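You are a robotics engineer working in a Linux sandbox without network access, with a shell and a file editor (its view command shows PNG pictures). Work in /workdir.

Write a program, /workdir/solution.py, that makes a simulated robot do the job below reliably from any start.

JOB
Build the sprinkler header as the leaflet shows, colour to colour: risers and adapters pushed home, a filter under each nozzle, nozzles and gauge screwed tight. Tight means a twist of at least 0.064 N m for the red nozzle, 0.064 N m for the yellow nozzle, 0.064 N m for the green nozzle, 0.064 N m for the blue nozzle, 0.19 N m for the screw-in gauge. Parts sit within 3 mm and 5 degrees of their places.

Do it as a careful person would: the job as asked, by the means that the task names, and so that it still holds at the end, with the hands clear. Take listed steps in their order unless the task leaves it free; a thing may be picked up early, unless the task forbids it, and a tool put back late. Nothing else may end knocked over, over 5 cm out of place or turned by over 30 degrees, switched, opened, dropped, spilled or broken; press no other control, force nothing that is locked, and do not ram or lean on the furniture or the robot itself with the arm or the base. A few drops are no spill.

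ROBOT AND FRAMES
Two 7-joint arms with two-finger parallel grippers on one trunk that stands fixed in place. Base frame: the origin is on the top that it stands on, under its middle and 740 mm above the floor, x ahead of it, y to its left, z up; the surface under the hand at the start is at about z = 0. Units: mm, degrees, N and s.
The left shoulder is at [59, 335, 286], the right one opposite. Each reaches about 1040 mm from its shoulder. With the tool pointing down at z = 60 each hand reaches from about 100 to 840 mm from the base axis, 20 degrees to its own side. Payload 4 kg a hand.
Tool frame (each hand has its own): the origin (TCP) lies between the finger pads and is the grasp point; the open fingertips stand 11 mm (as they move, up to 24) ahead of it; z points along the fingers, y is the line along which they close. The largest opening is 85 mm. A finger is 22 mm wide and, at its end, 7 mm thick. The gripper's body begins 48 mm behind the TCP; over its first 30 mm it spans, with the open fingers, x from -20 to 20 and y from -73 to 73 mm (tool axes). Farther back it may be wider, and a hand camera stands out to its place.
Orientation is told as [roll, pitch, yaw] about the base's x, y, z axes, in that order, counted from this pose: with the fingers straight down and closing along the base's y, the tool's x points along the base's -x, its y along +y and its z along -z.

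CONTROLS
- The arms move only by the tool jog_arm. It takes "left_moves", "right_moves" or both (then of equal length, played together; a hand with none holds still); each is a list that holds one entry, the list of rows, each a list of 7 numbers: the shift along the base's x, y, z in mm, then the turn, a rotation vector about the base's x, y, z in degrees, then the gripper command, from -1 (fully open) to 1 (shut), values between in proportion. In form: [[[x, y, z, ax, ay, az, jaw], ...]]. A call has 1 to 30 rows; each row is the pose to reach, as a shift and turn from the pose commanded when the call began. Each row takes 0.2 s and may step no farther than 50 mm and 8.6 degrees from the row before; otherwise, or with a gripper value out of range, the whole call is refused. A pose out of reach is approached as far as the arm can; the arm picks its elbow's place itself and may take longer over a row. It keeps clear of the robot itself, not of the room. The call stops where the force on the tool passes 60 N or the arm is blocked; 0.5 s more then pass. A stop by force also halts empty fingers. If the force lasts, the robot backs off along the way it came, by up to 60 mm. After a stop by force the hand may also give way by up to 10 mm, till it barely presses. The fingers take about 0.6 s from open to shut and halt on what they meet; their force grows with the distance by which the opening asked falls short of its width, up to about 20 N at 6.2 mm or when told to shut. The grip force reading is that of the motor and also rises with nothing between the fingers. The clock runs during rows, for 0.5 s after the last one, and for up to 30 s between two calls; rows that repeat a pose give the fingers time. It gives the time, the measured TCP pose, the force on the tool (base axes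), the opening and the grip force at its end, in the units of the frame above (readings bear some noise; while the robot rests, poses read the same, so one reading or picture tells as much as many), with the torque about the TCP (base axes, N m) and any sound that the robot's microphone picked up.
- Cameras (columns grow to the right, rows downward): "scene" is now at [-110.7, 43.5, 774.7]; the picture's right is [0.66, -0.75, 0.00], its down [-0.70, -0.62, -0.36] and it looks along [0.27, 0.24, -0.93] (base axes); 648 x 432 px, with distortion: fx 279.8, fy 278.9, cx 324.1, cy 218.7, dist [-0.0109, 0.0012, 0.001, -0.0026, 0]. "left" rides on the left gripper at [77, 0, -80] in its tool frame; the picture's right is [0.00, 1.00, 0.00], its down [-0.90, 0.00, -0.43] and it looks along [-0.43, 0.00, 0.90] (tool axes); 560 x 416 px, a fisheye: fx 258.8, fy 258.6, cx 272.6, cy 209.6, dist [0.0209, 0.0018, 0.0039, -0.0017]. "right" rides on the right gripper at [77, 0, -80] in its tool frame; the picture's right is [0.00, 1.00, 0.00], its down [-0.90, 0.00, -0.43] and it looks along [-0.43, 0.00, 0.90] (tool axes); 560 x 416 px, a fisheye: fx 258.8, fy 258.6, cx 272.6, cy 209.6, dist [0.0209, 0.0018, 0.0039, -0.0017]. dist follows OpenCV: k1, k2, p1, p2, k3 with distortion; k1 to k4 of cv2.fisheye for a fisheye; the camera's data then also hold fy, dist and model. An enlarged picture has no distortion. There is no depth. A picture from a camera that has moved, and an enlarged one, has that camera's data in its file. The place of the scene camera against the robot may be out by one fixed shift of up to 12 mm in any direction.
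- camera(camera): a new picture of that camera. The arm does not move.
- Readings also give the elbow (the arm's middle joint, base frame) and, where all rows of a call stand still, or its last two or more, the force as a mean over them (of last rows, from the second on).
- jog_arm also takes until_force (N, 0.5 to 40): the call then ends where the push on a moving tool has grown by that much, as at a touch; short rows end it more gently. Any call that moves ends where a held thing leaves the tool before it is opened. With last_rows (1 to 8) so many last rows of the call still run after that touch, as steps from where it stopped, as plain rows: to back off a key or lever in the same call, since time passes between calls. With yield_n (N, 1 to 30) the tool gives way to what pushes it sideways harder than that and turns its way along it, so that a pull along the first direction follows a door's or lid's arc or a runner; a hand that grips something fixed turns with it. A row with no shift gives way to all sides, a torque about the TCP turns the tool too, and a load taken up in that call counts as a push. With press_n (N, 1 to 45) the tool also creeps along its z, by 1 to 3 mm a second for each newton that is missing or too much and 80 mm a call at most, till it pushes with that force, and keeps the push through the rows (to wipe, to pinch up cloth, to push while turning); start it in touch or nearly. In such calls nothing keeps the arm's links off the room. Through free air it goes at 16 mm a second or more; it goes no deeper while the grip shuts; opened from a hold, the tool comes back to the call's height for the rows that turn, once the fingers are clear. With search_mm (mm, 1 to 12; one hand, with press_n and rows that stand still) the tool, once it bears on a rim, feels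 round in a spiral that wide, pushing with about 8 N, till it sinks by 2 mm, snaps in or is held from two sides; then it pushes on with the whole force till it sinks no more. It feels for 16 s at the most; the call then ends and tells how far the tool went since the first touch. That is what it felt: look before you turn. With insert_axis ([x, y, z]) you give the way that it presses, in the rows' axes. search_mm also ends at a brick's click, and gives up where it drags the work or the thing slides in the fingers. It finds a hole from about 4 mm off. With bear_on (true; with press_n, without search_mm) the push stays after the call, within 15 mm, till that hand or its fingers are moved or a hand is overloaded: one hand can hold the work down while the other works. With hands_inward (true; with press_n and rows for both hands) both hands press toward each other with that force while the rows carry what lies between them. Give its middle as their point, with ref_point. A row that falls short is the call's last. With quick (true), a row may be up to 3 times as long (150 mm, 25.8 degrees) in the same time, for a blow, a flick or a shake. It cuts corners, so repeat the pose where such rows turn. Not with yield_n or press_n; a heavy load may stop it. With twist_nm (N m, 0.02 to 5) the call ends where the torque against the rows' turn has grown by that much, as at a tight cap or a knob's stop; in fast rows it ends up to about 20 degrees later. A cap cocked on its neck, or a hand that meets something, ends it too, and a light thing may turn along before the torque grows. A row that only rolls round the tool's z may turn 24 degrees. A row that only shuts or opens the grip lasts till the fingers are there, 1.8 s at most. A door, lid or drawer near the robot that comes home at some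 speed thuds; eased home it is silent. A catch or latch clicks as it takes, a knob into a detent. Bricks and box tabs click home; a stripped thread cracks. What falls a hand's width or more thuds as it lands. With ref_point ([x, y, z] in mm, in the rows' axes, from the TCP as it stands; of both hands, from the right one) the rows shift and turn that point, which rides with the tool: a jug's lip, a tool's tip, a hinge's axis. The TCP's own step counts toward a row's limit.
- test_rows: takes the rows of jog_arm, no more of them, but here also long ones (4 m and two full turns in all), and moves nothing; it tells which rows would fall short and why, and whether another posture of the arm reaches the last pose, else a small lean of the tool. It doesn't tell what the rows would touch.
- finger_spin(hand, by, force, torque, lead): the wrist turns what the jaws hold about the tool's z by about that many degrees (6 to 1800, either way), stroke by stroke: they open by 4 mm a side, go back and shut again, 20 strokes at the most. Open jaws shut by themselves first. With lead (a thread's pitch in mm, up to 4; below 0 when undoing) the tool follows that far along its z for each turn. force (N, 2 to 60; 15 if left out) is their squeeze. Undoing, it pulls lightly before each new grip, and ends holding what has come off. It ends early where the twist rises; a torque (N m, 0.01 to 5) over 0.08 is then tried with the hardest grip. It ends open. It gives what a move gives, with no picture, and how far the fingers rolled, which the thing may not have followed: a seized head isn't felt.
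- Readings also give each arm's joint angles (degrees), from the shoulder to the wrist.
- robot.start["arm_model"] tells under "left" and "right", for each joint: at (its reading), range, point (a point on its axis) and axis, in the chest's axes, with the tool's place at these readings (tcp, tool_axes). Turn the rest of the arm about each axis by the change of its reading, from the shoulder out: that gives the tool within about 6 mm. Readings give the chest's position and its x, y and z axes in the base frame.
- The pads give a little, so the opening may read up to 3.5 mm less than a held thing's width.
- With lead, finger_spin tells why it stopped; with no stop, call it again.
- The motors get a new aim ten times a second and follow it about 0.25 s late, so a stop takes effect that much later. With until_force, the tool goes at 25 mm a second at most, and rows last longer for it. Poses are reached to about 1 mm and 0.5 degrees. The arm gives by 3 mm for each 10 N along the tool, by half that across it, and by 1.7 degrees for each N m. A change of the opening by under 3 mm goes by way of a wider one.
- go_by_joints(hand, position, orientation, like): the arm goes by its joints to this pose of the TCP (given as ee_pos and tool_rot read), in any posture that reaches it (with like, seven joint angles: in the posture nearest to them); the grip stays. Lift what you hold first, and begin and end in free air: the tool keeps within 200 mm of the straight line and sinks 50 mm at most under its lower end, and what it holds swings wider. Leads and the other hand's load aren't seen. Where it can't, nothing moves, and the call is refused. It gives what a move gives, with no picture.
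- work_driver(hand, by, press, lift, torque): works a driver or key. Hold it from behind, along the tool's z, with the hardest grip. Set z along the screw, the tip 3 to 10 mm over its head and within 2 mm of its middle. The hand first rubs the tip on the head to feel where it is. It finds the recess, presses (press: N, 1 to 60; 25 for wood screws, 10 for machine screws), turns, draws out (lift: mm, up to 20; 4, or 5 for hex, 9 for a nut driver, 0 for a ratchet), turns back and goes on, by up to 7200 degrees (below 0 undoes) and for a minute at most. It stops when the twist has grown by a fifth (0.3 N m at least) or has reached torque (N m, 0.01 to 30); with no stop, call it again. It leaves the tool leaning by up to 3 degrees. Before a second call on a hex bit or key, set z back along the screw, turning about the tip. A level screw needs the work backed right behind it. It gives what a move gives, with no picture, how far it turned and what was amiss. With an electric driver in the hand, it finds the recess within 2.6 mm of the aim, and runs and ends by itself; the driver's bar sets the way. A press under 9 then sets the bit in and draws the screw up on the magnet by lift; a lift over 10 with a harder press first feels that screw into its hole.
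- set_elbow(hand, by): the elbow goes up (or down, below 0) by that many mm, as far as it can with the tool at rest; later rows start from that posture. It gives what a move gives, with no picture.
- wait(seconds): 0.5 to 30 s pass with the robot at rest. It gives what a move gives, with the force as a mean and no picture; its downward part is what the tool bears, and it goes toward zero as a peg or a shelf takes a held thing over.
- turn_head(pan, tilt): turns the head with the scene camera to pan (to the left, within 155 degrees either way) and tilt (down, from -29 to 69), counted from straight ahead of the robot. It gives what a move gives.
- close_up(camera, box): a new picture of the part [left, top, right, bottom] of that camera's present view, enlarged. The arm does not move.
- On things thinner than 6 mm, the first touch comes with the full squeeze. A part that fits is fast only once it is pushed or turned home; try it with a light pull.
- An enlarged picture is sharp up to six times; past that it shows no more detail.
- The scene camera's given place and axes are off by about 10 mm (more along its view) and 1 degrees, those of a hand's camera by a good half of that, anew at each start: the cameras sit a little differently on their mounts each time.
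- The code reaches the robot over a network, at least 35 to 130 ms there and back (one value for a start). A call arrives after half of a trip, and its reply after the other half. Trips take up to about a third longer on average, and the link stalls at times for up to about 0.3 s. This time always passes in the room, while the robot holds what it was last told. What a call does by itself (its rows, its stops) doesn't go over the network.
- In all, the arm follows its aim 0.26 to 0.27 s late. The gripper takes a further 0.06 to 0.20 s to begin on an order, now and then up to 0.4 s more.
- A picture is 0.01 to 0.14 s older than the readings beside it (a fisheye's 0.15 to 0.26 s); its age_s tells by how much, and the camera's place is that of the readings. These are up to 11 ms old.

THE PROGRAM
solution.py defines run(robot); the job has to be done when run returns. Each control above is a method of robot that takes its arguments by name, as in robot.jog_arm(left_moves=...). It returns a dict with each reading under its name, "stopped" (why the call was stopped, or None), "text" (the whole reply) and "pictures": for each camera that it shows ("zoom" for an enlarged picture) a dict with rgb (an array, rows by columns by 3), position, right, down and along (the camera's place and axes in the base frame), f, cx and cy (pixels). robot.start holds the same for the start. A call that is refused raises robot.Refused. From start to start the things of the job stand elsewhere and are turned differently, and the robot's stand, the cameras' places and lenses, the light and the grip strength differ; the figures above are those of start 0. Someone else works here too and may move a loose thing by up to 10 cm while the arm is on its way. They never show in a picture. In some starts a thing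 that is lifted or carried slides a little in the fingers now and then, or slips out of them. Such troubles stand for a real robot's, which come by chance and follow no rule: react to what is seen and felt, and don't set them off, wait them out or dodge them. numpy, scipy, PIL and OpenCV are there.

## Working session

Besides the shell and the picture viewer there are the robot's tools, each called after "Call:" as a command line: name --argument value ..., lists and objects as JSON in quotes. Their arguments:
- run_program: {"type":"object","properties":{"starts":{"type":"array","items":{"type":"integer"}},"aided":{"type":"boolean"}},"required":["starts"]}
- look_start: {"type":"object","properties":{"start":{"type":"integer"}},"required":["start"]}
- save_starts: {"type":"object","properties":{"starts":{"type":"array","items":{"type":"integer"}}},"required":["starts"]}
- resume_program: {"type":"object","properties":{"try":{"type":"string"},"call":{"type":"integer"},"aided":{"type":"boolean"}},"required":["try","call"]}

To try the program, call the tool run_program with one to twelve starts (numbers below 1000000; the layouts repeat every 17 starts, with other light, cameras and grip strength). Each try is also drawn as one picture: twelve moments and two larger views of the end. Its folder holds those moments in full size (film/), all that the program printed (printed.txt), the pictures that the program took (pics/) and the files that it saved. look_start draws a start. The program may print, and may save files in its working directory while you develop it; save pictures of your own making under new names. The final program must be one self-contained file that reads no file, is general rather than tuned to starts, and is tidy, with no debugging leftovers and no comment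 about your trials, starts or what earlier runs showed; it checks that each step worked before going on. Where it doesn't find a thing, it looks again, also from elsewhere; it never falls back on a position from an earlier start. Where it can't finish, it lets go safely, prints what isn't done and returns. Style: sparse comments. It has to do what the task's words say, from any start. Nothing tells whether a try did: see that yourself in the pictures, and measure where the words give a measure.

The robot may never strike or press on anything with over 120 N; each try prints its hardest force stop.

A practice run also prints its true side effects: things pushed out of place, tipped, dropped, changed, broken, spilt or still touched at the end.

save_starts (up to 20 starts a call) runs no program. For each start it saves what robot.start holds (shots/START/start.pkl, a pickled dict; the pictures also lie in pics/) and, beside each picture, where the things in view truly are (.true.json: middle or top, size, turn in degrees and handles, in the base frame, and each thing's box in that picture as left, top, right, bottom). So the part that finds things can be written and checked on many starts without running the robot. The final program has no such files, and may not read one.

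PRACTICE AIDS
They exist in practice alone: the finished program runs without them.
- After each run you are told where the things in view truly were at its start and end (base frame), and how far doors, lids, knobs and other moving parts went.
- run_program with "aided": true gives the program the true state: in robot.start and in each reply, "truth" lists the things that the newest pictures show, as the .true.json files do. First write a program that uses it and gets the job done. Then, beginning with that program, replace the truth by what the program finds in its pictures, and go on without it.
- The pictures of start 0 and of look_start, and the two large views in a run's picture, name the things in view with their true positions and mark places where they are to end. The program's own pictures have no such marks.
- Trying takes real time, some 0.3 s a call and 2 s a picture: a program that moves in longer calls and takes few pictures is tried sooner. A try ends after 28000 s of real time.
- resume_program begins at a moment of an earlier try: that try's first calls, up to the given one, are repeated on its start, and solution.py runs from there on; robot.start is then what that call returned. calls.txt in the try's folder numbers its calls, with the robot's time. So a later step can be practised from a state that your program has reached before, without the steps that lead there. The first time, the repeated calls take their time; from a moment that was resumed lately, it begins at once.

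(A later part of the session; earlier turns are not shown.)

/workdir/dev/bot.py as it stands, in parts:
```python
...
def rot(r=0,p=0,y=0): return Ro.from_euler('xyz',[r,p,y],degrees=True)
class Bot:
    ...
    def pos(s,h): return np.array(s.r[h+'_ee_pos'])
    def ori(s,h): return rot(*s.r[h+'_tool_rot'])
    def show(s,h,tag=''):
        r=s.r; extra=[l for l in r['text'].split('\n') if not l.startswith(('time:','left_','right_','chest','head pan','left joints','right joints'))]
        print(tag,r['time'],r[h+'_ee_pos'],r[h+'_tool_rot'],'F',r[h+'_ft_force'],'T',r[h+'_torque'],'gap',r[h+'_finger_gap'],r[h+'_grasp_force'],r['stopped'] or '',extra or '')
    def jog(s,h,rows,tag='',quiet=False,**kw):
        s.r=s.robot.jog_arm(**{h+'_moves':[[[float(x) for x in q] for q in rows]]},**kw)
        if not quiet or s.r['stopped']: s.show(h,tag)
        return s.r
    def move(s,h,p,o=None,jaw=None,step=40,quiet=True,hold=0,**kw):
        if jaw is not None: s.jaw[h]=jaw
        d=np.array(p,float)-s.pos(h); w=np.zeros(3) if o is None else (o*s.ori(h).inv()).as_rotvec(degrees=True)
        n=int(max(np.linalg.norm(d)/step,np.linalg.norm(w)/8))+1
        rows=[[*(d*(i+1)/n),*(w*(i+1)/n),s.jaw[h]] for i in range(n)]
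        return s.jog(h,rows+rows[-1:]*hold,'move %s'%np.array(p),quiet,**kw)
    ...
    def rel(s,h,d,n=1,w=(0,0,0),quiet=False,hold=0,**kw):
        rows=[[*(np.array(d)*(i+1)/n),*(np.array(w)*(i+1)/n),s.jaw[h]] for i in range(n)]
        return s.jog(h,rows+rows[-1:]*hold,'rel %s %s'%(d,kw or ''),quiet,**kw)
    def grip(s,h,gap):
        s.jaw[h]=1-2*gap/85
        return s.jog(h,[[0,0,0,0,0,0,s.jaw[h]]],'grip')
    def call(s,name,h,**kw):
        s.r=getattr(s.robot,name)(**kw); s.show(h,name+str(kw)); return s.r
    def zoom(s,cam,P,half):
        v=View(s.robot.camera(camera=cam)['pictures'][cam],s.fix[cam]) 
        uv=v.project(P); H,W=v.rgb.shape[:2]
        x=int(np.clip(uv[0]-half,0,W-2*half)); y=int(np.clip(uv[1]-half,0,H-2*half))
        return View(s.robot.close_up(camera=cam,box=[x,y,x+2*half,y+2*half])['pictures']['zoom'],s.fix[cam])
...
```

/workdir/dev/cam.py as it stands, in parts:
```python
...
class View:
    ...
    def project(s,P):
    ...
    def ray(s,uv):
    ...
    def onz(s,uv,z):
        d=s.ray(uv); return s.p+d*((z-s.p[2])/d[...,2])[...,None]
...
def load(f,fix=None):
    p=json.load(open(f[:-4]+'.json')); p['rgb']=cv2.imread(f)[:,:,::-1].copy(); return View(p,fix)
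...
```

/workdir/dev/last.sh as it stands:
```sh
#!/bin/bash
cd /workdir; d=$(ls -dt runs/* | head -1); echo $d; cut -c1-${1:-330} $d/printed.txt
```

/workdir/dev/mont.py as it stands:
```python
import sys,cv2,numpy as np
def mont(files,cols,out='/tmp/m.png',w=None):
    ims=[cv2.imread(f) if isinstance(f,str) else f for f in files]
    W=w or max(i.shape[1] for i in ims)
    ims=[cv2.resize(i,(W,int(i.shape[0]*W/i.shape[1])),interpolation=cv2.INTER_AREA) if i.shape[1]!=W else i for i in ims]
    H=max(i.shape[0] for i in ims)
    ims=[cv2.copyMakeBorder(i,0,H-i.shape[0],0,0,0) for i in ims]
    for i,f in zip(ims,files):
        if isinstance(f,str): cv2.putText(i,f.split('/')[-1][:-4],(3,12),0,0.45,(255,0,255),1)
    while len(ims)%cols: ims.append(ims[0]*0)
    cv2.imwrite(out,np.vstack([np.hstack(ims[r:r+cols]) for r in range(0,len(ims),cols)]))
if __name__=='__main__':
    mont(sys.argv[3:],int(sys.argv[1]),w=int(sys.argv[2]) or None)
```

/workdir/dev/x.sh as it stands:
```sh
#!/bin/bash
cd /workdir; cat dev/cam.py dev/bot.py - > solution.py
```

```bash
cd /workdir; python3 - <<'E'
import re
s=open('dev/bot.py').read()
s=s.replace("""        s.fix={""","""        s.cmd={h:(s.pos(h),s.ori(h)) for h in('left','right')}
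        s.fix={""")
s=s.replace("""        if not quiet or s.r['stopped']""","""        if s.r['stopped'] or kw: s.cmd[h]=(s.pos(h),s.ori(h))
        else: s.cmd[h]=(s.cmd[h][0]+rows[-1][:3],Ro.from_rotvec(rows[-1][3:6],degrees=True)*s.cmd[h][1])
        if not quiet or s.r['stopped']""")
s=s.replace("d=np.array(p,float)-s.pos(h); w=np.zeros(3) if o is None else (o*s.ori(h).inv())","d=np.array(p,float)-s.cmd[h][0]; w=np.zeros(3) if o is None else (o*s.cmd[h][1].inv())")
s=s.replace("s.show(h,name+str(kw)); return","s.show(h,name+str(kw)); s.cmd[h]=(s.pos(h),s.ori(h)); return")
s=s.replace("hold=0,**kw):\n        if jaw","hold=2,**kw):\n        if jaw")
open('dev/bot.py','w').write(s)
E
cat > /tmp/c.py <<'E'
import sys; sys.path.insert(0,'/workdir/dev')
from cam import *
np.set_printoptions(precision=2,suppress=True,linewidth=160)
fix=np.array([4.82,-1.49,-9.91,-0.17,0.24,-0.57])
D='/workdir/runs/004_start6/pics/'
def tri(*a):
    A=np.zeros((3,3));b=np.zeros(3)
    for v,uv in a:
        d=v.ray(np.array(uv,float)); M=np.eye(3)-np.outer(d,d); A+=M; b+=M@v.p
    P=np.linalg.solve(A,b); return P,[v.project(P)-uv for v,uv in a]
a=load(D+'008_zoom.png',fix); b=load(D+'011_zoom.png',fix)
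P,e=tri((a,[230,305]),(b,[243,276])); print(P,e)
for u in (128,134,157,167): print(u,np.linalg.norm(a.onz(np.array([u,305.]),P[2])-P))
a=load(D+'016_zoom.png',fix); b=load(D+'019_zoom.png',fix)
for p,q in (([194,220],[180,192]),([402,256],[429,293]),([172,457],[159,492]),([353,427],[353,413])):
    P,e=tri((a,p),(b,q)); print(P,e,np.linalg.norm(a.onz(np.array(p)+[15,0],P[2])-P))
E
python3 /tmp/c.py
```

```text
[250.78 219.14  61.61] [array([ 0.86, -0.  ]), array([-0.67,  0.02])]
128 11.181643460639313
134 10.529359785088777
157 8.028962693314588
167 6.941845230976045
[273.88 395.9   75.22] [array([-0.03, -0.  ]), array([0.03, 0.  ])] 4.8468008225838
[278.91 455.22 111.01] [array([ 0., -0.]), array([-0.,  0.])] 4.184870174316834
[333.41 390.97 128.4 ] [array([-0.32, -0.01]), array([ 0.34, -0.  ])] 4.444200693951516
[338.63 450.12  91.88] [array([-0.75,  0.05]), array([0.82, 0.01])] 5.3755765576825665
```

```bash
cd /workdir; dev/x.sh <<'E'
def run(robot):
    b=Bot(robot); L='left'; R='right'
    b.move(R,[400,-450,300],rot())
    b.move(L,[280,-150,200],rot())
    b.move(L,[279.7,-236.7,100],rot(),jaw=-.5); b.move(L,[279.7,-236.7,65],rot(),quiet=False,step=15)
    b.grip(L,0)
    b.rel(L,[0,0,30],3); b.rel(L,[0,0,60],3)
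    b.move(L,[250.8,219.1,150],rot())
    b.move(L,[250.8,219.1,112],rot(),quiet=False)
    b.zoom(L,b.pos(L)-[0,0,20],100)
    b.rel(L,[0,0,-25],12,until_force=4)
    b.zoom(L,b.pos(L)-[0,0,20],100)
    b.rel(L,[0,0,0],3,press_n=6,search_mm=3)
    b.zoom(L,b.pos(L)-[0,0,20],100)
    for i in range(3):
        b.call('finger_spin',L,hand=L,by=720,force=30,torque=0.25,lead=1.5)
        b.zoom(L,b.pos(L)-[0,0,20],100)
E
```

```text
(no output)
```

Call:
run_program --starts '[6]'

```text
start 6: the program ran to its end; ended at 240 s after 26 calls; force stops 0; side effects: none; picture: runs/006_start6/film.png
truly, at the start (base frame, mm): filter screen middle [184.0, -205.0, 27.0], turned -94.0 degrees; filter screen middle [180.0, -251.0, 27.0], turned -94.0 degrees; filter screen middle [230.0, -209.0, 27.0], turned -94.0 degrees; filter screen middle [226.0, -254.0, 27.0], turned -94.0 degrees; red-collared riser middle [274.0, 397.0, 43.0], turned -95.0 degrees; red spray adapter middle [110.0, 239.0, 24.0], turned -99.0 degrees; red nozzle middle [219.0, -92.0, 13.0], turned -126.0 degrees; yellow-collared riser middle [339.0, 451.0, 52.0], turned -95.0 degrees; yellow spray adapter middle [124.0, 98.0, 24.0], turned -92.0 degrees; yellow nozzle middle [214.0, 71.0, 13.0], turned -55.0 degrees; green-collared riser middle [279.0, 457.0, 61.0], turned -95.0 degrees; green spray adapter middle [80.0, 159.0, 24.0], turned -118.0 degrees; green nozzle middle [125.0, -148.0, 13.0], turned -101.0 degrees; blue-collared riser middle [334.0, 392.0, 70.0], turned -95.0 degrees; blue spray adapter middle [186.0, 174.0, 24.0], turned -70.0 degrees; blue nozzle middle [154.0, 45.0, 13.0], turned -60.0 degrees
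truly, at the end (base frame, mm): filter screen middle [184.0, -205.0, 27.0], turned -95.0 degrees; filter screen middle [180.0, -251.0, 27.0], turned -95.0 degrees; filter screen middle [230.0, -209.0, 27.0], turned -95.0 degrees; filter screen middle [226.0, -255.0, 27.0], turned -95.0 degrees; red-collared riser middle [274.0, 397.0, 43.0], turned -95.0 degrees; red spray adapter middle [110.0, 239.0, 24.0], turned -99.0 degrees; red nozzle middle [219.0, -92.0, 13.0], turned -126.0 degrees; yellow-collared riser middle [339.0, 451.0, 52.0], turned -95.0 degrees; yellow spray adapter middle [124.0, 98.0, 24.0], turned -92.0 degrees; yellow nozzle middle [214.0, 71.0, 13.0], turned -55.0 degrees; green-collared riser middle [279.0, 457.0, 61.0], turned -95.0 degrees; green spray adapter middle [80.0, 159.0, 24.0], turned -118.0 degrees; green nozzle middle [125.0, -148.0, 13.0], turned -101.0 degrees; blue-collared riser middle [334.0, 392.0, 70.0], turned -95.0 degrees; blue spray adapter middle [186.0, 174.0, 24.0], turned -70.0 degrees; blue nozzle middle [154.0, 45.0, 13.0], turned -60.0 degrees
move [ 279.7 -236.7   65. ] 7.7 [278.6, -236.7, 65.9] [0.0, 0.0, 0.0] F [-0.2, 0.2, -0.6] T [-0.05, -0.01, 0.0] gap 64.5 0.0  
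grip 9.6 [278.6, -236.6, 65.8] [0.1, 0.0, 0.0] F [0.8, 0.1, 0.6] T [0.02, -0.03, 0.02] gap 42.8 30.7  
rel [0, 0, 30]  10.8 [278.2, -237.3, 94.6] [0.1, 0.0, 0.0] F [0.1, 0.3, 1.0] T [0.04, 0.01, 0.02] gap 42.8 31.1  
rel [0, 0, 60]  12.0 [279.0, -237.2, 152.8] [0.2, 0.1, 0.0] F [0.8, 0.4, -1.6] T [-0.02, 0.02, 0.01] gap 42.8 30.3  
move [250.8 219.1 112. ] 16.6 [250.2, 218.4, 113.4] [0.1, 0.0, 0.0] F [0.1, 0.3, -0.8] T [-0.01, 0.0, 0.02] gap 42.8 30.6  
rel [0, 0, -25] {'until_force': 4} 18.0 [250.6, 218.0, 108.8] [0.1, 0.0, 0.0] F [-0.5, 0.4, -0.4] T [-0.04, 0.02, 0.0] gap 42.8 30.8 stopped in row 4 (left hand): the force on the tool changed by as much as was asked; the commanded pose now lies on the row's line, as far along as the tool got ["stopped in row 4 (left hand): the force on the tool changed by as much as was asked; the commanded pose now lies on the row's line, as far along as the tool got"]
rel [0, 0, 0] {'press_n': 6, 'search_mm': 3} 35.2 [247.1, 220.0, 107.7] [0.2, 0.2, -0.7] F [-4.4, -8.2, 4.0] T [-0.17, -0.01, 0.03] gap 42.3 29.6  ['the left tool went since the first touch: [-3.3, 1.8, -1.2]']
finger_spin{'hand': 'left', 'by': 720, 'force': 30, 'torque': 0.25, 'lead': 1.5} 101.2 [250.1, 219.8, 104.8] [0.8, 0.1, 0.2] F [-0.2, -0.5, -0.3] T [0.05, 0.02, 0.03] gap 63.3 0.0  ['fingers rolled: 720.0', 'strokes: 6']
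finger_spin{'hand': 'left', 'by': 720, 'force': 30, 'torque': 0.25, 'lead': 1.5} 166.3 [250.1, 219.5, 103.5] [0.5, 0.3, 0.1] F [0.1, -0.4, -0.3] T [0.0, 0.01, -0.01] gap 63.3 0.1  ['fingers rolled: 720.0', 'strokes: 6']
finger_spin{'hand': 'left', 'by': 720, 'force': 30, 'torque': 0.25, 'lead': 1.5} 239.5 [249.6, 219.4, 102.2] [0.1, -0.6, 71.7] F [-0.2, 0.2, 0.1] T [0.0, 0.04, 0.02] gap 62.4 0.0 the twist at the wrist rose to the torque asked for ['fingers rolled: 686.0', 'strokes: 7', 'stopped: the twist at the wrist rose to the torque asked for']
```

```bash
cd /workdir; dev/last.sh 600; d=$(ls -dt runs/* | head -1); python3 dev/mont.py 3 400 $d/pics/*zoom.png; cat $d/calls.txt | tr '\n' ';'
```

```text
runs/006_start6
move [ 279.7 -236.7   65. ] 7.7 [278.6, -236.7, 65.9] [0.0, 0.0, 0.0] F [-0.2, 0.2, -0.6] T [-0.05, -0.01, 0.0] gap 64.5 0.0  
grip 9.6 [278.6, -236.6, 65.8] [0.1, 0.0, 0.0] F [0.8, 0.1, 0.6] T [0.02, -0.03, 0.02] gap 42.8 30.7  
rel [0, 0, 30]  10.8 [278.2, -237.3, 94.6] [0.1, 0.0, 0.0] F [0.1, 0.3, 1.0] T [0.04, 0.01, 0.02] gap 42.8 31.1  
rel [0, 0, 60]  12.0 [279.0, -237.2, 152.8] [0.2, 0.1, 0.0] F [0.8, 0.4, -1.6] T [-0.02, 0.02, 0.01] gap 42.8 30.3  
move [250.8 219.1 112. ] 16.6 [250.2, 218.4, 113.4] [0.1, 0.0, 0.0] F [0.1, 0.3, -0.8] T [-0.01, 0.0, 0.02] gap 42.8 30.6  
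rel [0, 0, -25] {'until_force': 4} 18.0 [250.6, 218.0, 108.8] [0.1, 0.0, 0.0] F [-0.5, 0.4, -0.4] T [-0.04, 0.02, 0.0] gap 42.8 30.8 stopped in row 4 (left hand): the force on the tool changed by as much as was asked; the commanded pose now lies on the row's line, as far along as the tool got ["stopped in row 4 (left hand): the force on the tool changed by as much as was asked; the commanded pose now lies on the row's line, as far along as the tool got"]
rel [0, 0, 0] {'press_n': 6, 'search_mm': 3} 35.2 [247.1, 220.0, 107.7] [0.2, 0.2, -0.7] F [-4.4, -8.2, 4.0] T [-0.17, -0.01, 0.03] gap 42.3 29.6  ['the left tool went since the first touch: [-3.3, 1.8, -1.2]']
finger_spin{'hand': 'left', 'by': 720, 'force': 30, 'torque': 0.25, 'lead': 1.5} 101.2 [250.1, 219.8, 104.8] [0.8, 0.1, 0.2] F [-0.2, -0.5, -0.3] T [0.05, 0.02, 0.03] gap 63.3 0.0  ['fingers rolled: 720.0', 'strokes: 6']
finger_spin{'hand': 'left', 'by': 720, 'force': 30, 'torque': 0.25, 'lead': 1.5} 166.3 [250.1, 219.5, 103.5] [0.5, 0.3, 0.1] F [0.1, -0.4, -0.3] T [0.0, 0.01, -0.01] gap 63.3 0.1  ['fingers rolled: 720.0', 'strokes: 6']
finger_spin{'hand': 'left', 'by': 720, 'force': 30, 'torque': 0.25, 'lead': 1.5} 239.5 [249.6, 219.4, 102.2] [0.1, -0.6, 71.7] F [-0.2, 0.2, 0.1] T [0.0, 0.04, 0.02] gap 62.4 0.0 the twist at the wrist rose to the torque asked for ['fingers rolled: 686.0', 'strokes: 7', 'stopped: the twist at the wrist rose to the torque asked for']
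1 1.6 s jog_arm;2 4.2 s jog_arm;3 6.0 s jog_arm;4 7.7 s jog_arm;5 9.6 s jog_arm;6 10.8 s jog_arm;7 12.0 s jog_arm;8 15.4 s jog_arm;9 16.6 s jog_arm;10 16.6 s camera;11 16.7 s close_up;12 18.0 s jog_arm;13 18.1 s camera;14 18.2 s close_up;15 35.2 s jog_arm;16 35.3 s camera;17 35.3 s close_up;18 101.2 s finger_spin;19 101.2 s camera;20 101.3 s close_up;21 166.3 s finger_spin;22 166.3 s camera;23 166.4 s close_up;24 239.5 s finger_spin;25 239.6 s camera;26 239.7 s close_up;
```

View /tmp/m.png

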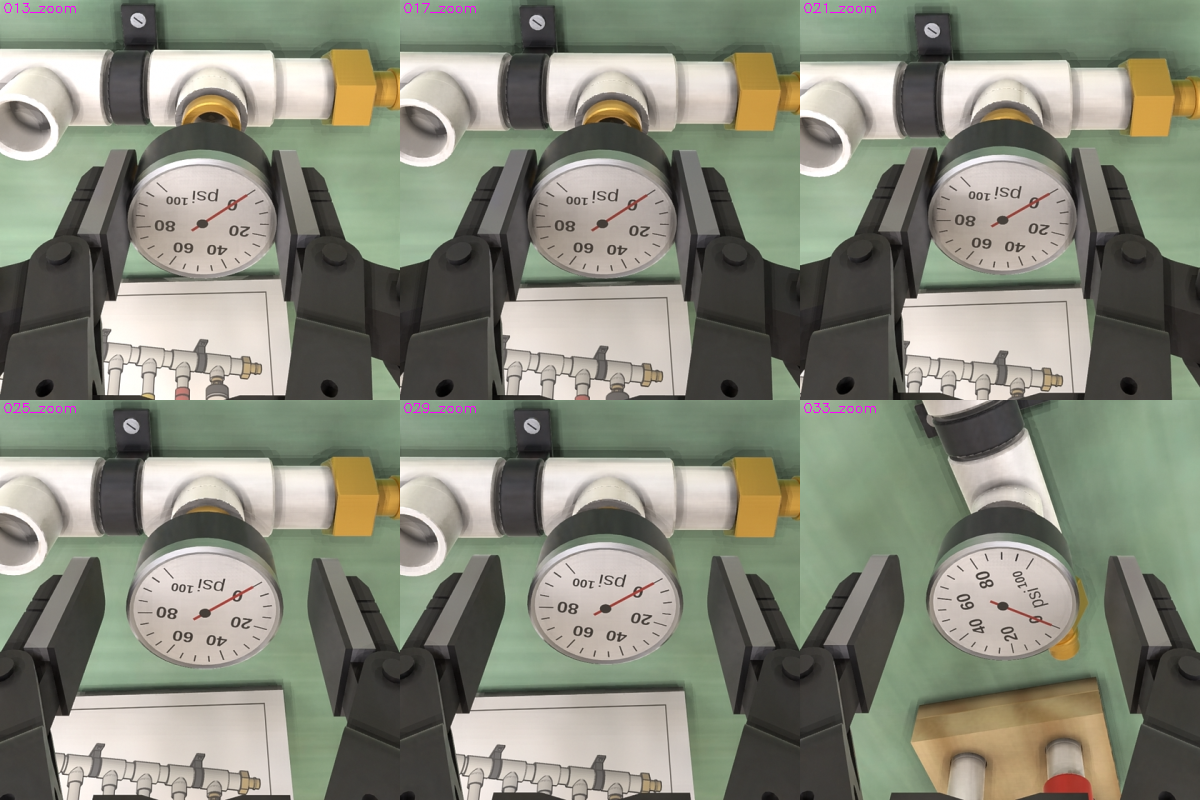

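```bash
cd /workdir; ls -l --time-style=full-iso runs/006_start6/ | head; sed -i 's/or \x27\x27,extra or \x27\x27)/and r["stopped"][:60] or "",[e for e in extra if not e.startswith("stopped in")] or "")/' dev/bot.py; grep -n "extra or\|for e in extra" dev/bot.py | cut -c1-80; dev/x.sh <<'E'
def run(robot):
    b=Bot(robot); L='left'; R='right'
    b.jaw[L]=-.5
    b.move(L,b.pos(L)+[0,0,110]); b.move(L,[300,250,230],rot())
    def pick(x,y,z,gap,up):
        b.move(L,[x,y,z+up],rot(),jaw=1-2*gap/85); b.move(L,[x,y,z],rot(),quiet=False,step=15)
        b.grip(L,0); b.rel(L,[0,0,25],3); b.rel(L,[0,0,up-25],3,quiet=True)
        b.zoom(L,b.pos(L)-[0,0,30],80)
    def side():
        b.move(L,[300,-100,b.pos(L)[2]],rot()); b.move(L,[300,-100,230],rot(0,0,90))
        b.zoom(R,b.pos(L)-[0,0,35],70); b.move(L,[300,-100,260],rot())
    b.move(R,[300,-300,260],rot(0,0,90)); b.move(R,[300,-220,200],rot(0,0,90)*rot(0,-55,0))
    pick(333.5,391,125,50,90); b.move(L,[300,300,250]); side()
    S=[250.2,-60.6]
    b.move(L,[*S,185],rot(),quiet=False); b.zoom(L,[*S,70],60)
    for i in range(16): 
        b.rel(L,[0,0,-2.5],1,hold=2)
        if b.r['left_ft_force'][2]>35: break
    b.zoom(L,[*S,110],100)
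    b.grip(L,50); b.rel(L,[0,0,70],3); b.move(L,[250,0,250])
    pick(186,173,48,50,200); side()
E
```

```text
total 1432
-rw-r--r-- 1 agent agent     475 1970-01-01 00:00:00.000000000 +0000 calls.txt
drwxr-xr-x 2 agent agent    4096 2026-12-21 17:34:31.806185098 +0000 film
-rw-r--r-- 1 agent agent 1439343 1970-01-01 00:00:00.000000000 +0000 film.png
drwxr-xr-x 2 agent agent    4096 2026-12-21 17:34:00.812393091 +0000 pics
-rw-r--r-- 1 agent agent    2031 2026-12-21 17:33:58.422183501 +0000 printed.txt
-rw-r--r-- 1 agent agent    6913 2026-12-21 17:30:40.063501842 +0000 solution.py
15:        print(tag,r['time'],r[h+'_ee_pos'],r[h+'_tool_rot'],'F',r[h+'_ft_forc
```

Call:
resume_program --try "006_start6" --call 24

```text
start 6: the program crashed; ended at 289 s after 46 calls; force stops 0; side effects: none; picture: runs/007_start6/film.png
truly, at the start (base frame, mm): filter screen middle [184.0, -205.0, 27.0], turned -94.0 degrees; filter screen middle [180.0, -251.0, 27.0], turned -94.0 degrees; filter screen middle [230.0, -209.0, 27.0], turned -94.0 degrees; filter screen middle [226.0, -254.0, 27.0], turned -94.0 degrees; red-collared riser middle [274.0, 397.0, 43.0], turned -95.0 degrees; red spray adapter middle [110.0, 239.0, 24.0], turned -99.0 degrees; red nozzle middle [219.0, -92.0, 13.0], turned -126.0 degrees; yellow-collared riser middle [339.0, 451.0, 52.0], turned -95.0 degrees; yellow spray adapter middle [124.0, 98.0, 24.0], turned -92.0 degrees; yellow nozzle middle [214.0, 71.0, 13.0], turned -55.0 degrees; green-collared riser middle [279.0, 457.0, 61.0], turned -95.0 degrees; green spray adapter middle [80.0, 159.0, 24.0], turned -118.0 degrees; green nozzle middle [125.0, -148.0, 13.0], turned -101.0 degrees; blue-collared riser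 middle [334.0, 392.0, 70.0], turned -95.0 degrees; blue spray adapter middle [186.0, 174.0, 24.0], turned -70.0 degrees; blue nozzle middle [154.0, 45.0, 13.0], turned -60.0 degrees
truly, at the end (base frame, mm): filter screen middle [184.0, -205.0, 27.0], turned -95.0 degrees; filter screen middle [180.0, -251.0, 27.0], turned -95.0 degrees; filter screen middle [230.0, -209.0, 27.0], turned -95.0 degrees; filter screen middle [226.0, -255.0, 27.0], turned -95.0 degrees; red-collared riser middle [274.0, 397.0, 43.0], turned -95.0 degrees; red spray adapter middle [110.0, 239.0, 24.0], turned -99.0 degrees; red nozzle middle [219.0, -92.0, 13.0], turned -126.0 degrees; yellow-collared riser middle [339.0, 451.0, 52.0], turned -95.0 degrees; yellow spray adapter middle [124.0, 98.0, 24.0], turned -92.0 degrees; yellow nozzle middle [214.0, 71.0, 13.0], turned -55.0 degrees; green-collared riser middle [279.0, 457.0, 61.0], turned -95.0 degrees; green spray adapter middle [80.0, 159.0, 24.0], turned -118.0 degrees; green nozzle middle [125.0, -148.0, 13.0], turned -101.0 degrees; blue-collared riser middle [251.0, -61.0, 107.0], turned -95.0 degrees; blue spray adapter middle [186.0, 174.0, 24.0], turned -70.0 degrees; blue nozzle middle [154.0, 45.0, 13.0], turned -60.0 degrees
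, -62.2, 162.1] [0.0, -0.2, 0.3] F [-0.8, 2.8, 15.9] T [0.26, -0.08, 0.05] gap 27.4 31.0  ['heard: snap']
rel [0, 0, -2.5]  272.9 [250.5, -62.1, 162.0] [-0.1, -0.3, 0.3] F [0.4, 2.8, 20.7] T [0.23, -0.05, 0.0] gap 27.4 30.7  
rel [0, 0, -2.5]  274.1 [250.4, -62.4, 161.8] [-0.1, -0.4, 0.4] F [-0.5, 3.9, 24.4] T [0.26, -0.07, 0.08] gap 27.4 30.8  
rel [0, 0, -2.5]  275.2 [250.2, -62.4, 158.1] [-0.2, -0.3, 0.1] F [-0.3, 3.6, 23.6] T [0.25, -0.03, 0.07] gap 27.4 30.7  
rel [0, 0, -2.5]  276.4 [250.4, -62.3, 155.7] [-0.2, -0.2, 0.0] F [-1.0, 3.9, 23.9] T [0.24, -0.01, 0.05] gap 27.4 30.8  
grip 278.6 [250.2, -62.0, 155.7] [-0.2, -0.2, 0.1] F [0.4, 0.9, 0.2] T [0.01, 0.03, -0.02] gap 50.3 0.1  
rel [0, 0, 70]  280.0 [249.4, -61.6, 214.8] [-0.1, 0.3, 0.0] F [-0.7, 0.0, 0.1] T [-0.02, 0.04, 0.01] gap 50.3 0.0  
move [186 173  48] 286.8 [185.9, 172.1, 92.0] [0.1, 0.3, -0.1] F [0.6, -0.2, -0.3] T [0.02, 0.03, 0.02] gap 50.3 0.0  ['left hand out of reach, approached as far as the arm can: row 12 (row 12: joint 4 at its end (1 is at the shoulder); short by 15.0 mm and 0.0 degrees)']
grip 288.2 [186.0, 172.2, 91.7] [0.2, 0.3, -0.1] F [-0.1, 0.7, -0.1] T [-0.01, 0.02, 0.0] gap 0.2 23.4  
rel [0, 0, 25]  289.4 [186.6, 171.8, 117.1] [0.1, 0.2, -0.1] F [-0.2, 0.0, -0.2] T [0.02, 0.02, -0.02] gap 0.2 24.1  
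Traceback (most recent call last):
  File "solution.py", line 130, in run
    pick(186,173,48,50,200); side()
    ~~~~^^^^^^^^^^^^^^^^^^^
  File "solution.py", line 116, in pick
    b.grip(L,0); b.rel(L,[0,0,25],3); b.rel(L,[0,0,up-25],3,quiet=True)
                                      ~~~~~^^^^^^^^^^^^^^^^^^^^^^^^^^^^
  File "solution.py", line 92, in rel
    return s.jog(h,rows+rows[-1:]*hold,'rel %s %s'%(d,kw or ''),quiet,**kw)
           ~~~~~^^^^^^^^^^^^^^^^^^^^^^^^^^^^^^^^^^^^^^^^^^^^^^^^^^^^^^^^^^^
  File "solution.py", line 75, in jog
    s.r=s.robot.jog_arm(**{h+'_moves':[[[float(x) for x in q] for q in rows]]},**kw)
        ~~~~~~~~~~~~~~~^^^^^^^^^^^^^^^^^^^^^^^^^^^^^^^^^^^^^^^^^^^^^^^^^^^^^^^^^^^^^
Refused: row 1 steps farther than a row can; nothing moved
```

```bash
cd /workdir; dev/last.sh 200 | head -20; d=$(ls -dt runs/* | head -1); python3 dev/mont.py 3 560 $d/pics/*zoom.png; tail -1 $d/calls.txt
```

```text
runs/007_start6
move [333.5 391.  125. ] 239.6 [332.9, 392.0, 124.4] [0.0, 0.1, -0.1] F [0.7, 0.4, 0.6] T [0.01, 0.03, -0.02] gap 49.5 0.1  
grip 241.3 [332.9, 392.0, 124.5] [0.0, 0.0, -0.1] F [-0.1, 0.6, 0.0] T [-0.01, 0.01, -0.01] gap 27.4 31.0  
rel [0, 0, 25]  242.5 [333.7, 391.7, 149.9] [0.0, 0.0, -0.1] F [-0.5, -0.8, 0.3] T [-0.02, -0.03, 0.04] gap 27.4 30.7  
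move [250.2 -60.6 185. ] 257.2 [250.8, -60.8, 185.8] [0.0, 0.1, 0.3] F [0.3, 0.8, -0.9] T [0.0, 0.01, 0.0] gap 27.4 31.4  
rel [0, 0, -2.5]  258.6 [250.8, -60.7, 182.3] [0.0, 0.1, 0.3] F [0.8, -0.4, 0.2] T [-0.03, 0.04, -0.01] gap 27.4 30.6  
rel [0, 0, -2.5]  259.8 [250.0, -61.0, 179.2] [0.0, 0.1, 0.3] F [-0.9, 0.0, 0.1] T [0.0, 0.0, 0.0] gap 27.4 30.6  
rel [0, 0, -2.5]  260.9 [249.5, -60.6, 177.5] [0.2, 0.3, 0.3] F [0.0, 1.4, 1.2] T [0.17, 0.03, 0.0] gap 27.4 30.6  
rel [0, 0, -2.5]  262.1 [249.6, -60.5, 174.5] [0.3, 0.1, 0.3] F [0.4, 0.9, 0.9] T [0.16, 0.01, -0.03] gap 27.4 30.7  
rel [0, 0, -2.5]  263.3 [250.2, -60.5, 173.7] [0.2, 0.3, 0.2] F [-1.5, 1.8, 3.1] T [0.15, 0.06, -0.01] gap 27.4 31.0  
rel [0, 0, -2.5]  264.5 [250.0, -60.7, 171.3] [0.2, 0.1, 0.3] F [1.1, 1.4, 4.3] T [0.22, 0.04, 0.0] gap 27.4 30.7  
rel [0, 0, -2.5]  265.7 [249.9, -60.8, 169.5] [0.3, 0.1, 0.3] F [-0.1, 1.6, 3.8] T [0.25, 0.03, 0.02] gap 27.4 30.6  
rel [0, 0, -2.5]  266.9 [250.0, -60.4, 168.2] [0.1, 0.1, 0.3] F [-0.3, 0.9, 6.9] T [0.19, 0.03, -0.01] gap 27.4 31.1  
rel [0, 0, -2.5]  268.1 [250.2, -61.3, 167.0] [0.2, 0.0, 0.3] F [-0.2, 2.3, 12.1] T [0.3, 0.02, 0.0] gap 27.4 30.9  
rel [0, 0, -2.5]  269.3 [250.8, -61.8, 166.3] [0.1, 0.0, 0.3] F [-0.7, 2.2, 13.7] T [0.29, 0.01, -0.03] gap 27.4 30.9  
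rel [0, 0, -2.5]  270.5 [251.0, -61.9, 163.6] [0.0, -0.1, 0.3] F [0.2, 2.0, 13.4] T [0.21, 0.01, 0.02] gap 27.4 30.6  
rel [0, 0, -2.5]  271.7 [250.7, -62.2, 162.1] [0.0, -0.2, 0.3] F [-0.8, 2.8, 15.9] T [0.26, -0.08, 0.05] gap 27.4 31.0  ['heard: snap']
rel [0, 0, -2.5]  272.9 [250.5, -62.1, 162.0] [-0.1, -0.3, 0.3] F [0.4, 2.8, 20.7] T [0.23, -0.05, 0.0] gap 27.4 30.7  
rel [0, 0, -2.5]  274.1 [250.4, -62.4, 161.8] [-0.1, -0.4, 0.4] F [-0.5, 3.9, 24.4] T [0.26, -0.07, 0.08] gap 27.4 30.8  
rel [0, 0, -2.5]  275.2 [250.2, -62.4, 158.1] [-0.2, -0.3, 0.1] F [-0.3, 3.6, 23.6] T [0.25, -0.03, 0.07] gap 27.4 30.7  
69 289.4 s jog_arm
```

View /tmp/m.png

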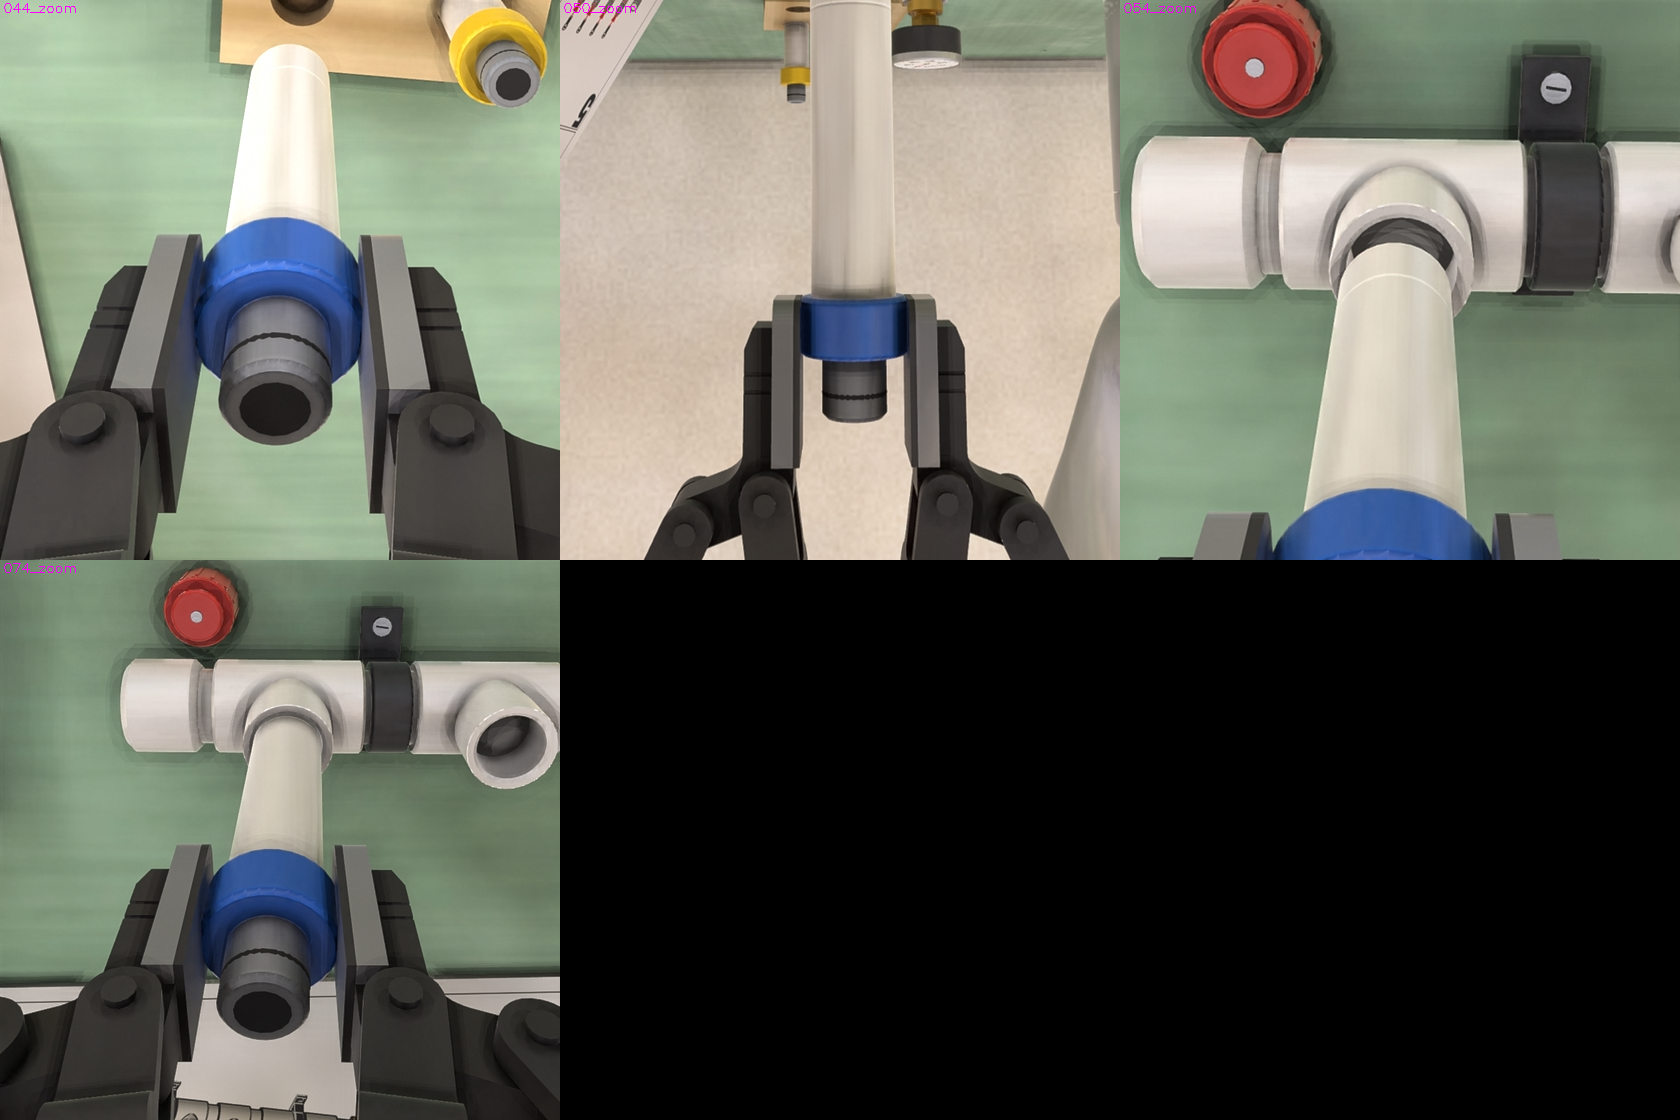

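```bash
cd /workdir; grep -n "" runs/007_start6/calls.txt | tail -8 | tr '\n' ' '; dev/x.sh <<'E'
def run(robot):
    b=Bot(robot); L='left'; R='right'
    b.move(L,[300,200,280]); b.move(L,[330,330,300],rot(0,0,-90)); b.move(L,[330,260,200],rot(0,0,-90)*rot(0,-55,0))
    b.move(R,[300,-220,280],rot(0,0,45)); b.move(R,[250,0,280],rot())
    def pick(x,y,z,gap):
        b.move(R,[x,y,270],rot(),jaw=1-2*gap/85); b.move(R,[x,y,z+25]); b.move(R,[x,y,z],rot(),quiet=False,step=15)
        b.grip(R,0); b.rel(R,[0,0,25],3); b.move(R,[x,y,270])
        b.zoom(R,b.pos(R)-[0,0,15],60)
        b.move(R,[330,150,270]); b.move(R,[330,150,200],rot(0,0,90))
        b.zoom(L,b.pos(R)-[0,0,15],60); b.move(R,[330,150,270],rot())
    def push(z,n,d,lim):
        b.move(R,[*S,270]); b.move(R,[*S,z],quiet=False); b.zoom(R,b.pos(R)-[0,0,25],70)
        for i in range(n): 
            b.rel(R,[0,0,-d],1,hold=2)
            if b.r['right_ft_force'][2]>lim: break
        b.zoom(R,b.pos(R)-[0,0,25],70)
    S=[251,-61]
    pick(186,174,43,50); push(215,14,2.5,22); b.grip(R,50); b.move(R,[*S,270])
    pick(229.7,-209,57,30); push(249,14,2.5,4); b.grip(R,30); b.move(R,[*S,250]); b.zoom(R,[*S,200],60); b.move(R,[*S,270])
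    pick(154,45,29,50); push(245,12,2,4)
E
```

```text
62:62 276.6 s close_up 63:63 278.6 s jog_arm 64:64 280.0 s jog_arm 65:65 281.4 s jog_arm 66:66 283.4 s jog_arm 67:67 286.8 s jog_arm 68:68 288.2 s jog_arm 69:69 289.4 s jog_arm 
```

Call:
resume_program --try "007_start6" --call 65

```text
start 6: the program ran to its end; ended at 420 s after 109 calls; force stops 0; side effects: none; picture: runs/008_start6/film.png
truly, at the start (base frame, mm): filter screen middle [184.0, -205.0, 27.0], turned -94.0 degrees; filter screen middle [180.0, -251.0, 27.0], turned -94.0 degrees; filter screen middle [230.0, -209.0, 27.0], turned -94.0 degrees; filter screen middle [226.0, -254.0, 27.0], turned -94.0 degrees; red-collared riser middle [274.0, 397.0, 43.0], turned -95.0 degrees; red spray adapter middle [110.0, 239.0, 24.0], turned -99.0 degrees; red nozzle middle [219.0, -92.0, 13.0], turned -126.0 degrees; yellow-collared riser middle [339.0, 451.0, 52.0], turned -95.0 degrees; yellow spray adapter middle [124.0, 98.0, 24.0], turned -92.0 degrees; yellow nozzle middle [214.0, 71.0, 13.0], turned -55.0 degrees; green-collared riser middle [279.0, 457.0, 61.0], turned -95.0 degrees; green spray adapter middle [80.0, 159.0, 24.0], turned -118.0 degrees; green nozzle middle [125.0, -148.0, 13.0], turned -101.0 degrees; blue-collared riser middle [334.0, 392.0, 70.0], turned -95.0 degrees; blue spray adapter middle [186.0, 174.0, 24.0], turned -70.0 degrees; blue nozzle middle [154.0, 45.0, 13.0], turned -60.0 degrees
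truly, at the end (base frame, mm): filter screen middle [184.0, -205.0, 27.0], turned -95.0 degrees; filter screen middle [180.0, -251.0, 27.0], turned -95.0 degrees; filter screen middle [230.0, -209.0, 27.0], turned -95.0 degrees; filter screen middle [226.0, -255.0, 27.0], turned -95.0 degrees; red-collared riser middle [274.0, 397.0, 43.0], turned -95.0 degrees; red spray adapter middle [110.0, 239.0, 24.0], turned -99.0 degrees; red nozzle middle [219.0, -92.0, 13.0], turned -126.0 degrees; yellow-collared riser middle [339.0, 451.0, 52.0], turned -95.0 degrees; yellow spray adapter middle [124.0, 98.0, 24.0], turned -92.0 degrees; yellow nozzle middle [214.0, 71.0, 13.0], turned -55.0 degrees; green-collared riser middle [279.0, 457.0, 61.0], turned -95.0 degrees; green spray adapter middle [80.0, 159.0, 24.0], turned -118.0 degrees; green nozzle middle [125.0, -148.0, 13.0], turned -101.0 degrees; blue-collared riser middle [251.0, -61.0, 107.0], turned -96.0 degrees; blue spray adapter middle [186.0, 174.0, 24.0], turned -70.0 degrees; blue nozzle middle [154.0, 45.0, 13.0], turned -60.0 degrees
 so far: 37 N', 'stops so far: 1']
move [251 -61 245] 405.3 [319.3, -263.6, 384.8] [-0.1, -0.2, 5.5] F [-0.3, 0.0, -0.3] T [0.05, 0.01, 0.0] gap 0.0 25.6  ['hardest press of base, trunk or arm so far: 37 N', 'stops so far: 1']
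rel [0, 0, -2]  406.7 [320.7, -263.4, 383.1] [0.0, -0.2, 5.5] F [-1.0, -0.6, 0.7] T [0.0, 0.02, 0.0] gap 0.0 25.1  ['hardest press of base, trunk or arm so far: 37 N', 'stops so far: 1']
rel [0, 0, -2]  407.9 [321.0, -263.7, 380.2] [-0.1, -0.2, 5.5] F [0.5, -0.1, 0.5] T [0.03, -0.03, 0.05] gap 0.0 24.8  ['hardest press of base, trunk or arm so far: 37 N', 'stops so far: 1']
rel [0, 0, -2]  409.1 [320.8, -262.5, 378.3] [-0.1, -0.2, 5.5] F [-0.1, -0.5, 0.7] T [0.01, -0.01, 0.0] gap 0.0 25.1  ['hardest press of base, trunk or arm so far: 37 N', 'stops so far: 1']
rel [0, 0, -2]  410.3 [321.6, -262.3, 376.8] [0.0, -0.2, 5.5] F [0.4, -0.2, -0.5] T [0.01, -0.02, -0.02] gap 0.0 25.4  ['hardest press of base, trunk or arm so far: 37 N', 'stops so far: 1']
rel [0, 0, -2]  411.5 [321.4, -262.5, 374.7] [-0.1, -0.2, 5.5] F [-0.6, -0.2, -0.4] T [0.04, -0.02, 0.0] gap 0.0 25.0  ['hardest press of base, trunk or arm so far: 37 N', 'stops so far: 1']
rel [0, 0, -2]  412.7 [321.4, -262.4, 372.8] [0.0, -0.2, 5.5] F [-0.1, -0.5, 0.2] T [0.04, -0.02, -0.01] gap 0.0 25.3  ['hardest press of base, trunk or arm so far: 37 N', 'stops so far: 1']
rel [0, 0, -2]  413.8 [322.6, -262.2, 370.2] [0.0, -0.2, 5.5] F [-0.9, -0.2, -0.8] T [-0.01, 0.02, -0.01] gap 0.0 24.5  ['hardest press of base, trunk or arm so far: 37 N', 'stops so far: 1']
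rel [0, 0, -2]  415.1 [322.3, -262.4, 367.9] [-0.1, -0.2, 5.5] F [0.1, 0.4, 0.9] T [0.0, 0.05, -0.01] gap 0.0 24.8  ['hardest press of base, trunk or arm so far: 37 N', 'stops so far: 1']
rel [0, 0, -2]  416.3 [322.5, -262.4, 366.8] [0.0, -0.2, 5.5] F [0.3, -0.2, 0.1] T [-0.02, -0.01, 0.0] gap 0.0 24.8  ['hardest press of base, trunk or arm so far: 37 N', 'stops so far: 1']
rel [0, 0, -2]  417.5 [322.6, -262.5, 364.4] [-0.1, -0.2, 5.5] F [0.0, -0.8, 1.4] T [0.02, 0.03, 0.0] gap 0.0 25.0  ['hardest press of base, trunk or arm so far: 37 N', 'stops so far: 1']
rel [0, 0, -2]  418.7 [322.6, -262.4, 362.6] [-0.1, -0.2, 5.5] F [0.6, -0.1, -0.8] T [0.0, -0.03, 0.0] gap 0.0 24.7  ['hardest press of base, trunk or arm so far: 37 N', 'stops so far: 1']
rel [0, 0, -2]  419.9 [322.6, -262.4, 360.6] [-0.1, -0.2, 5.5] F [0.3, 0.2, 0.4] T [0.01, 0.0, 0.01] gap 0.0 25.0  ['hardest press of base, trunk or arm so far: 37 N', 'stops so far: 1']
```

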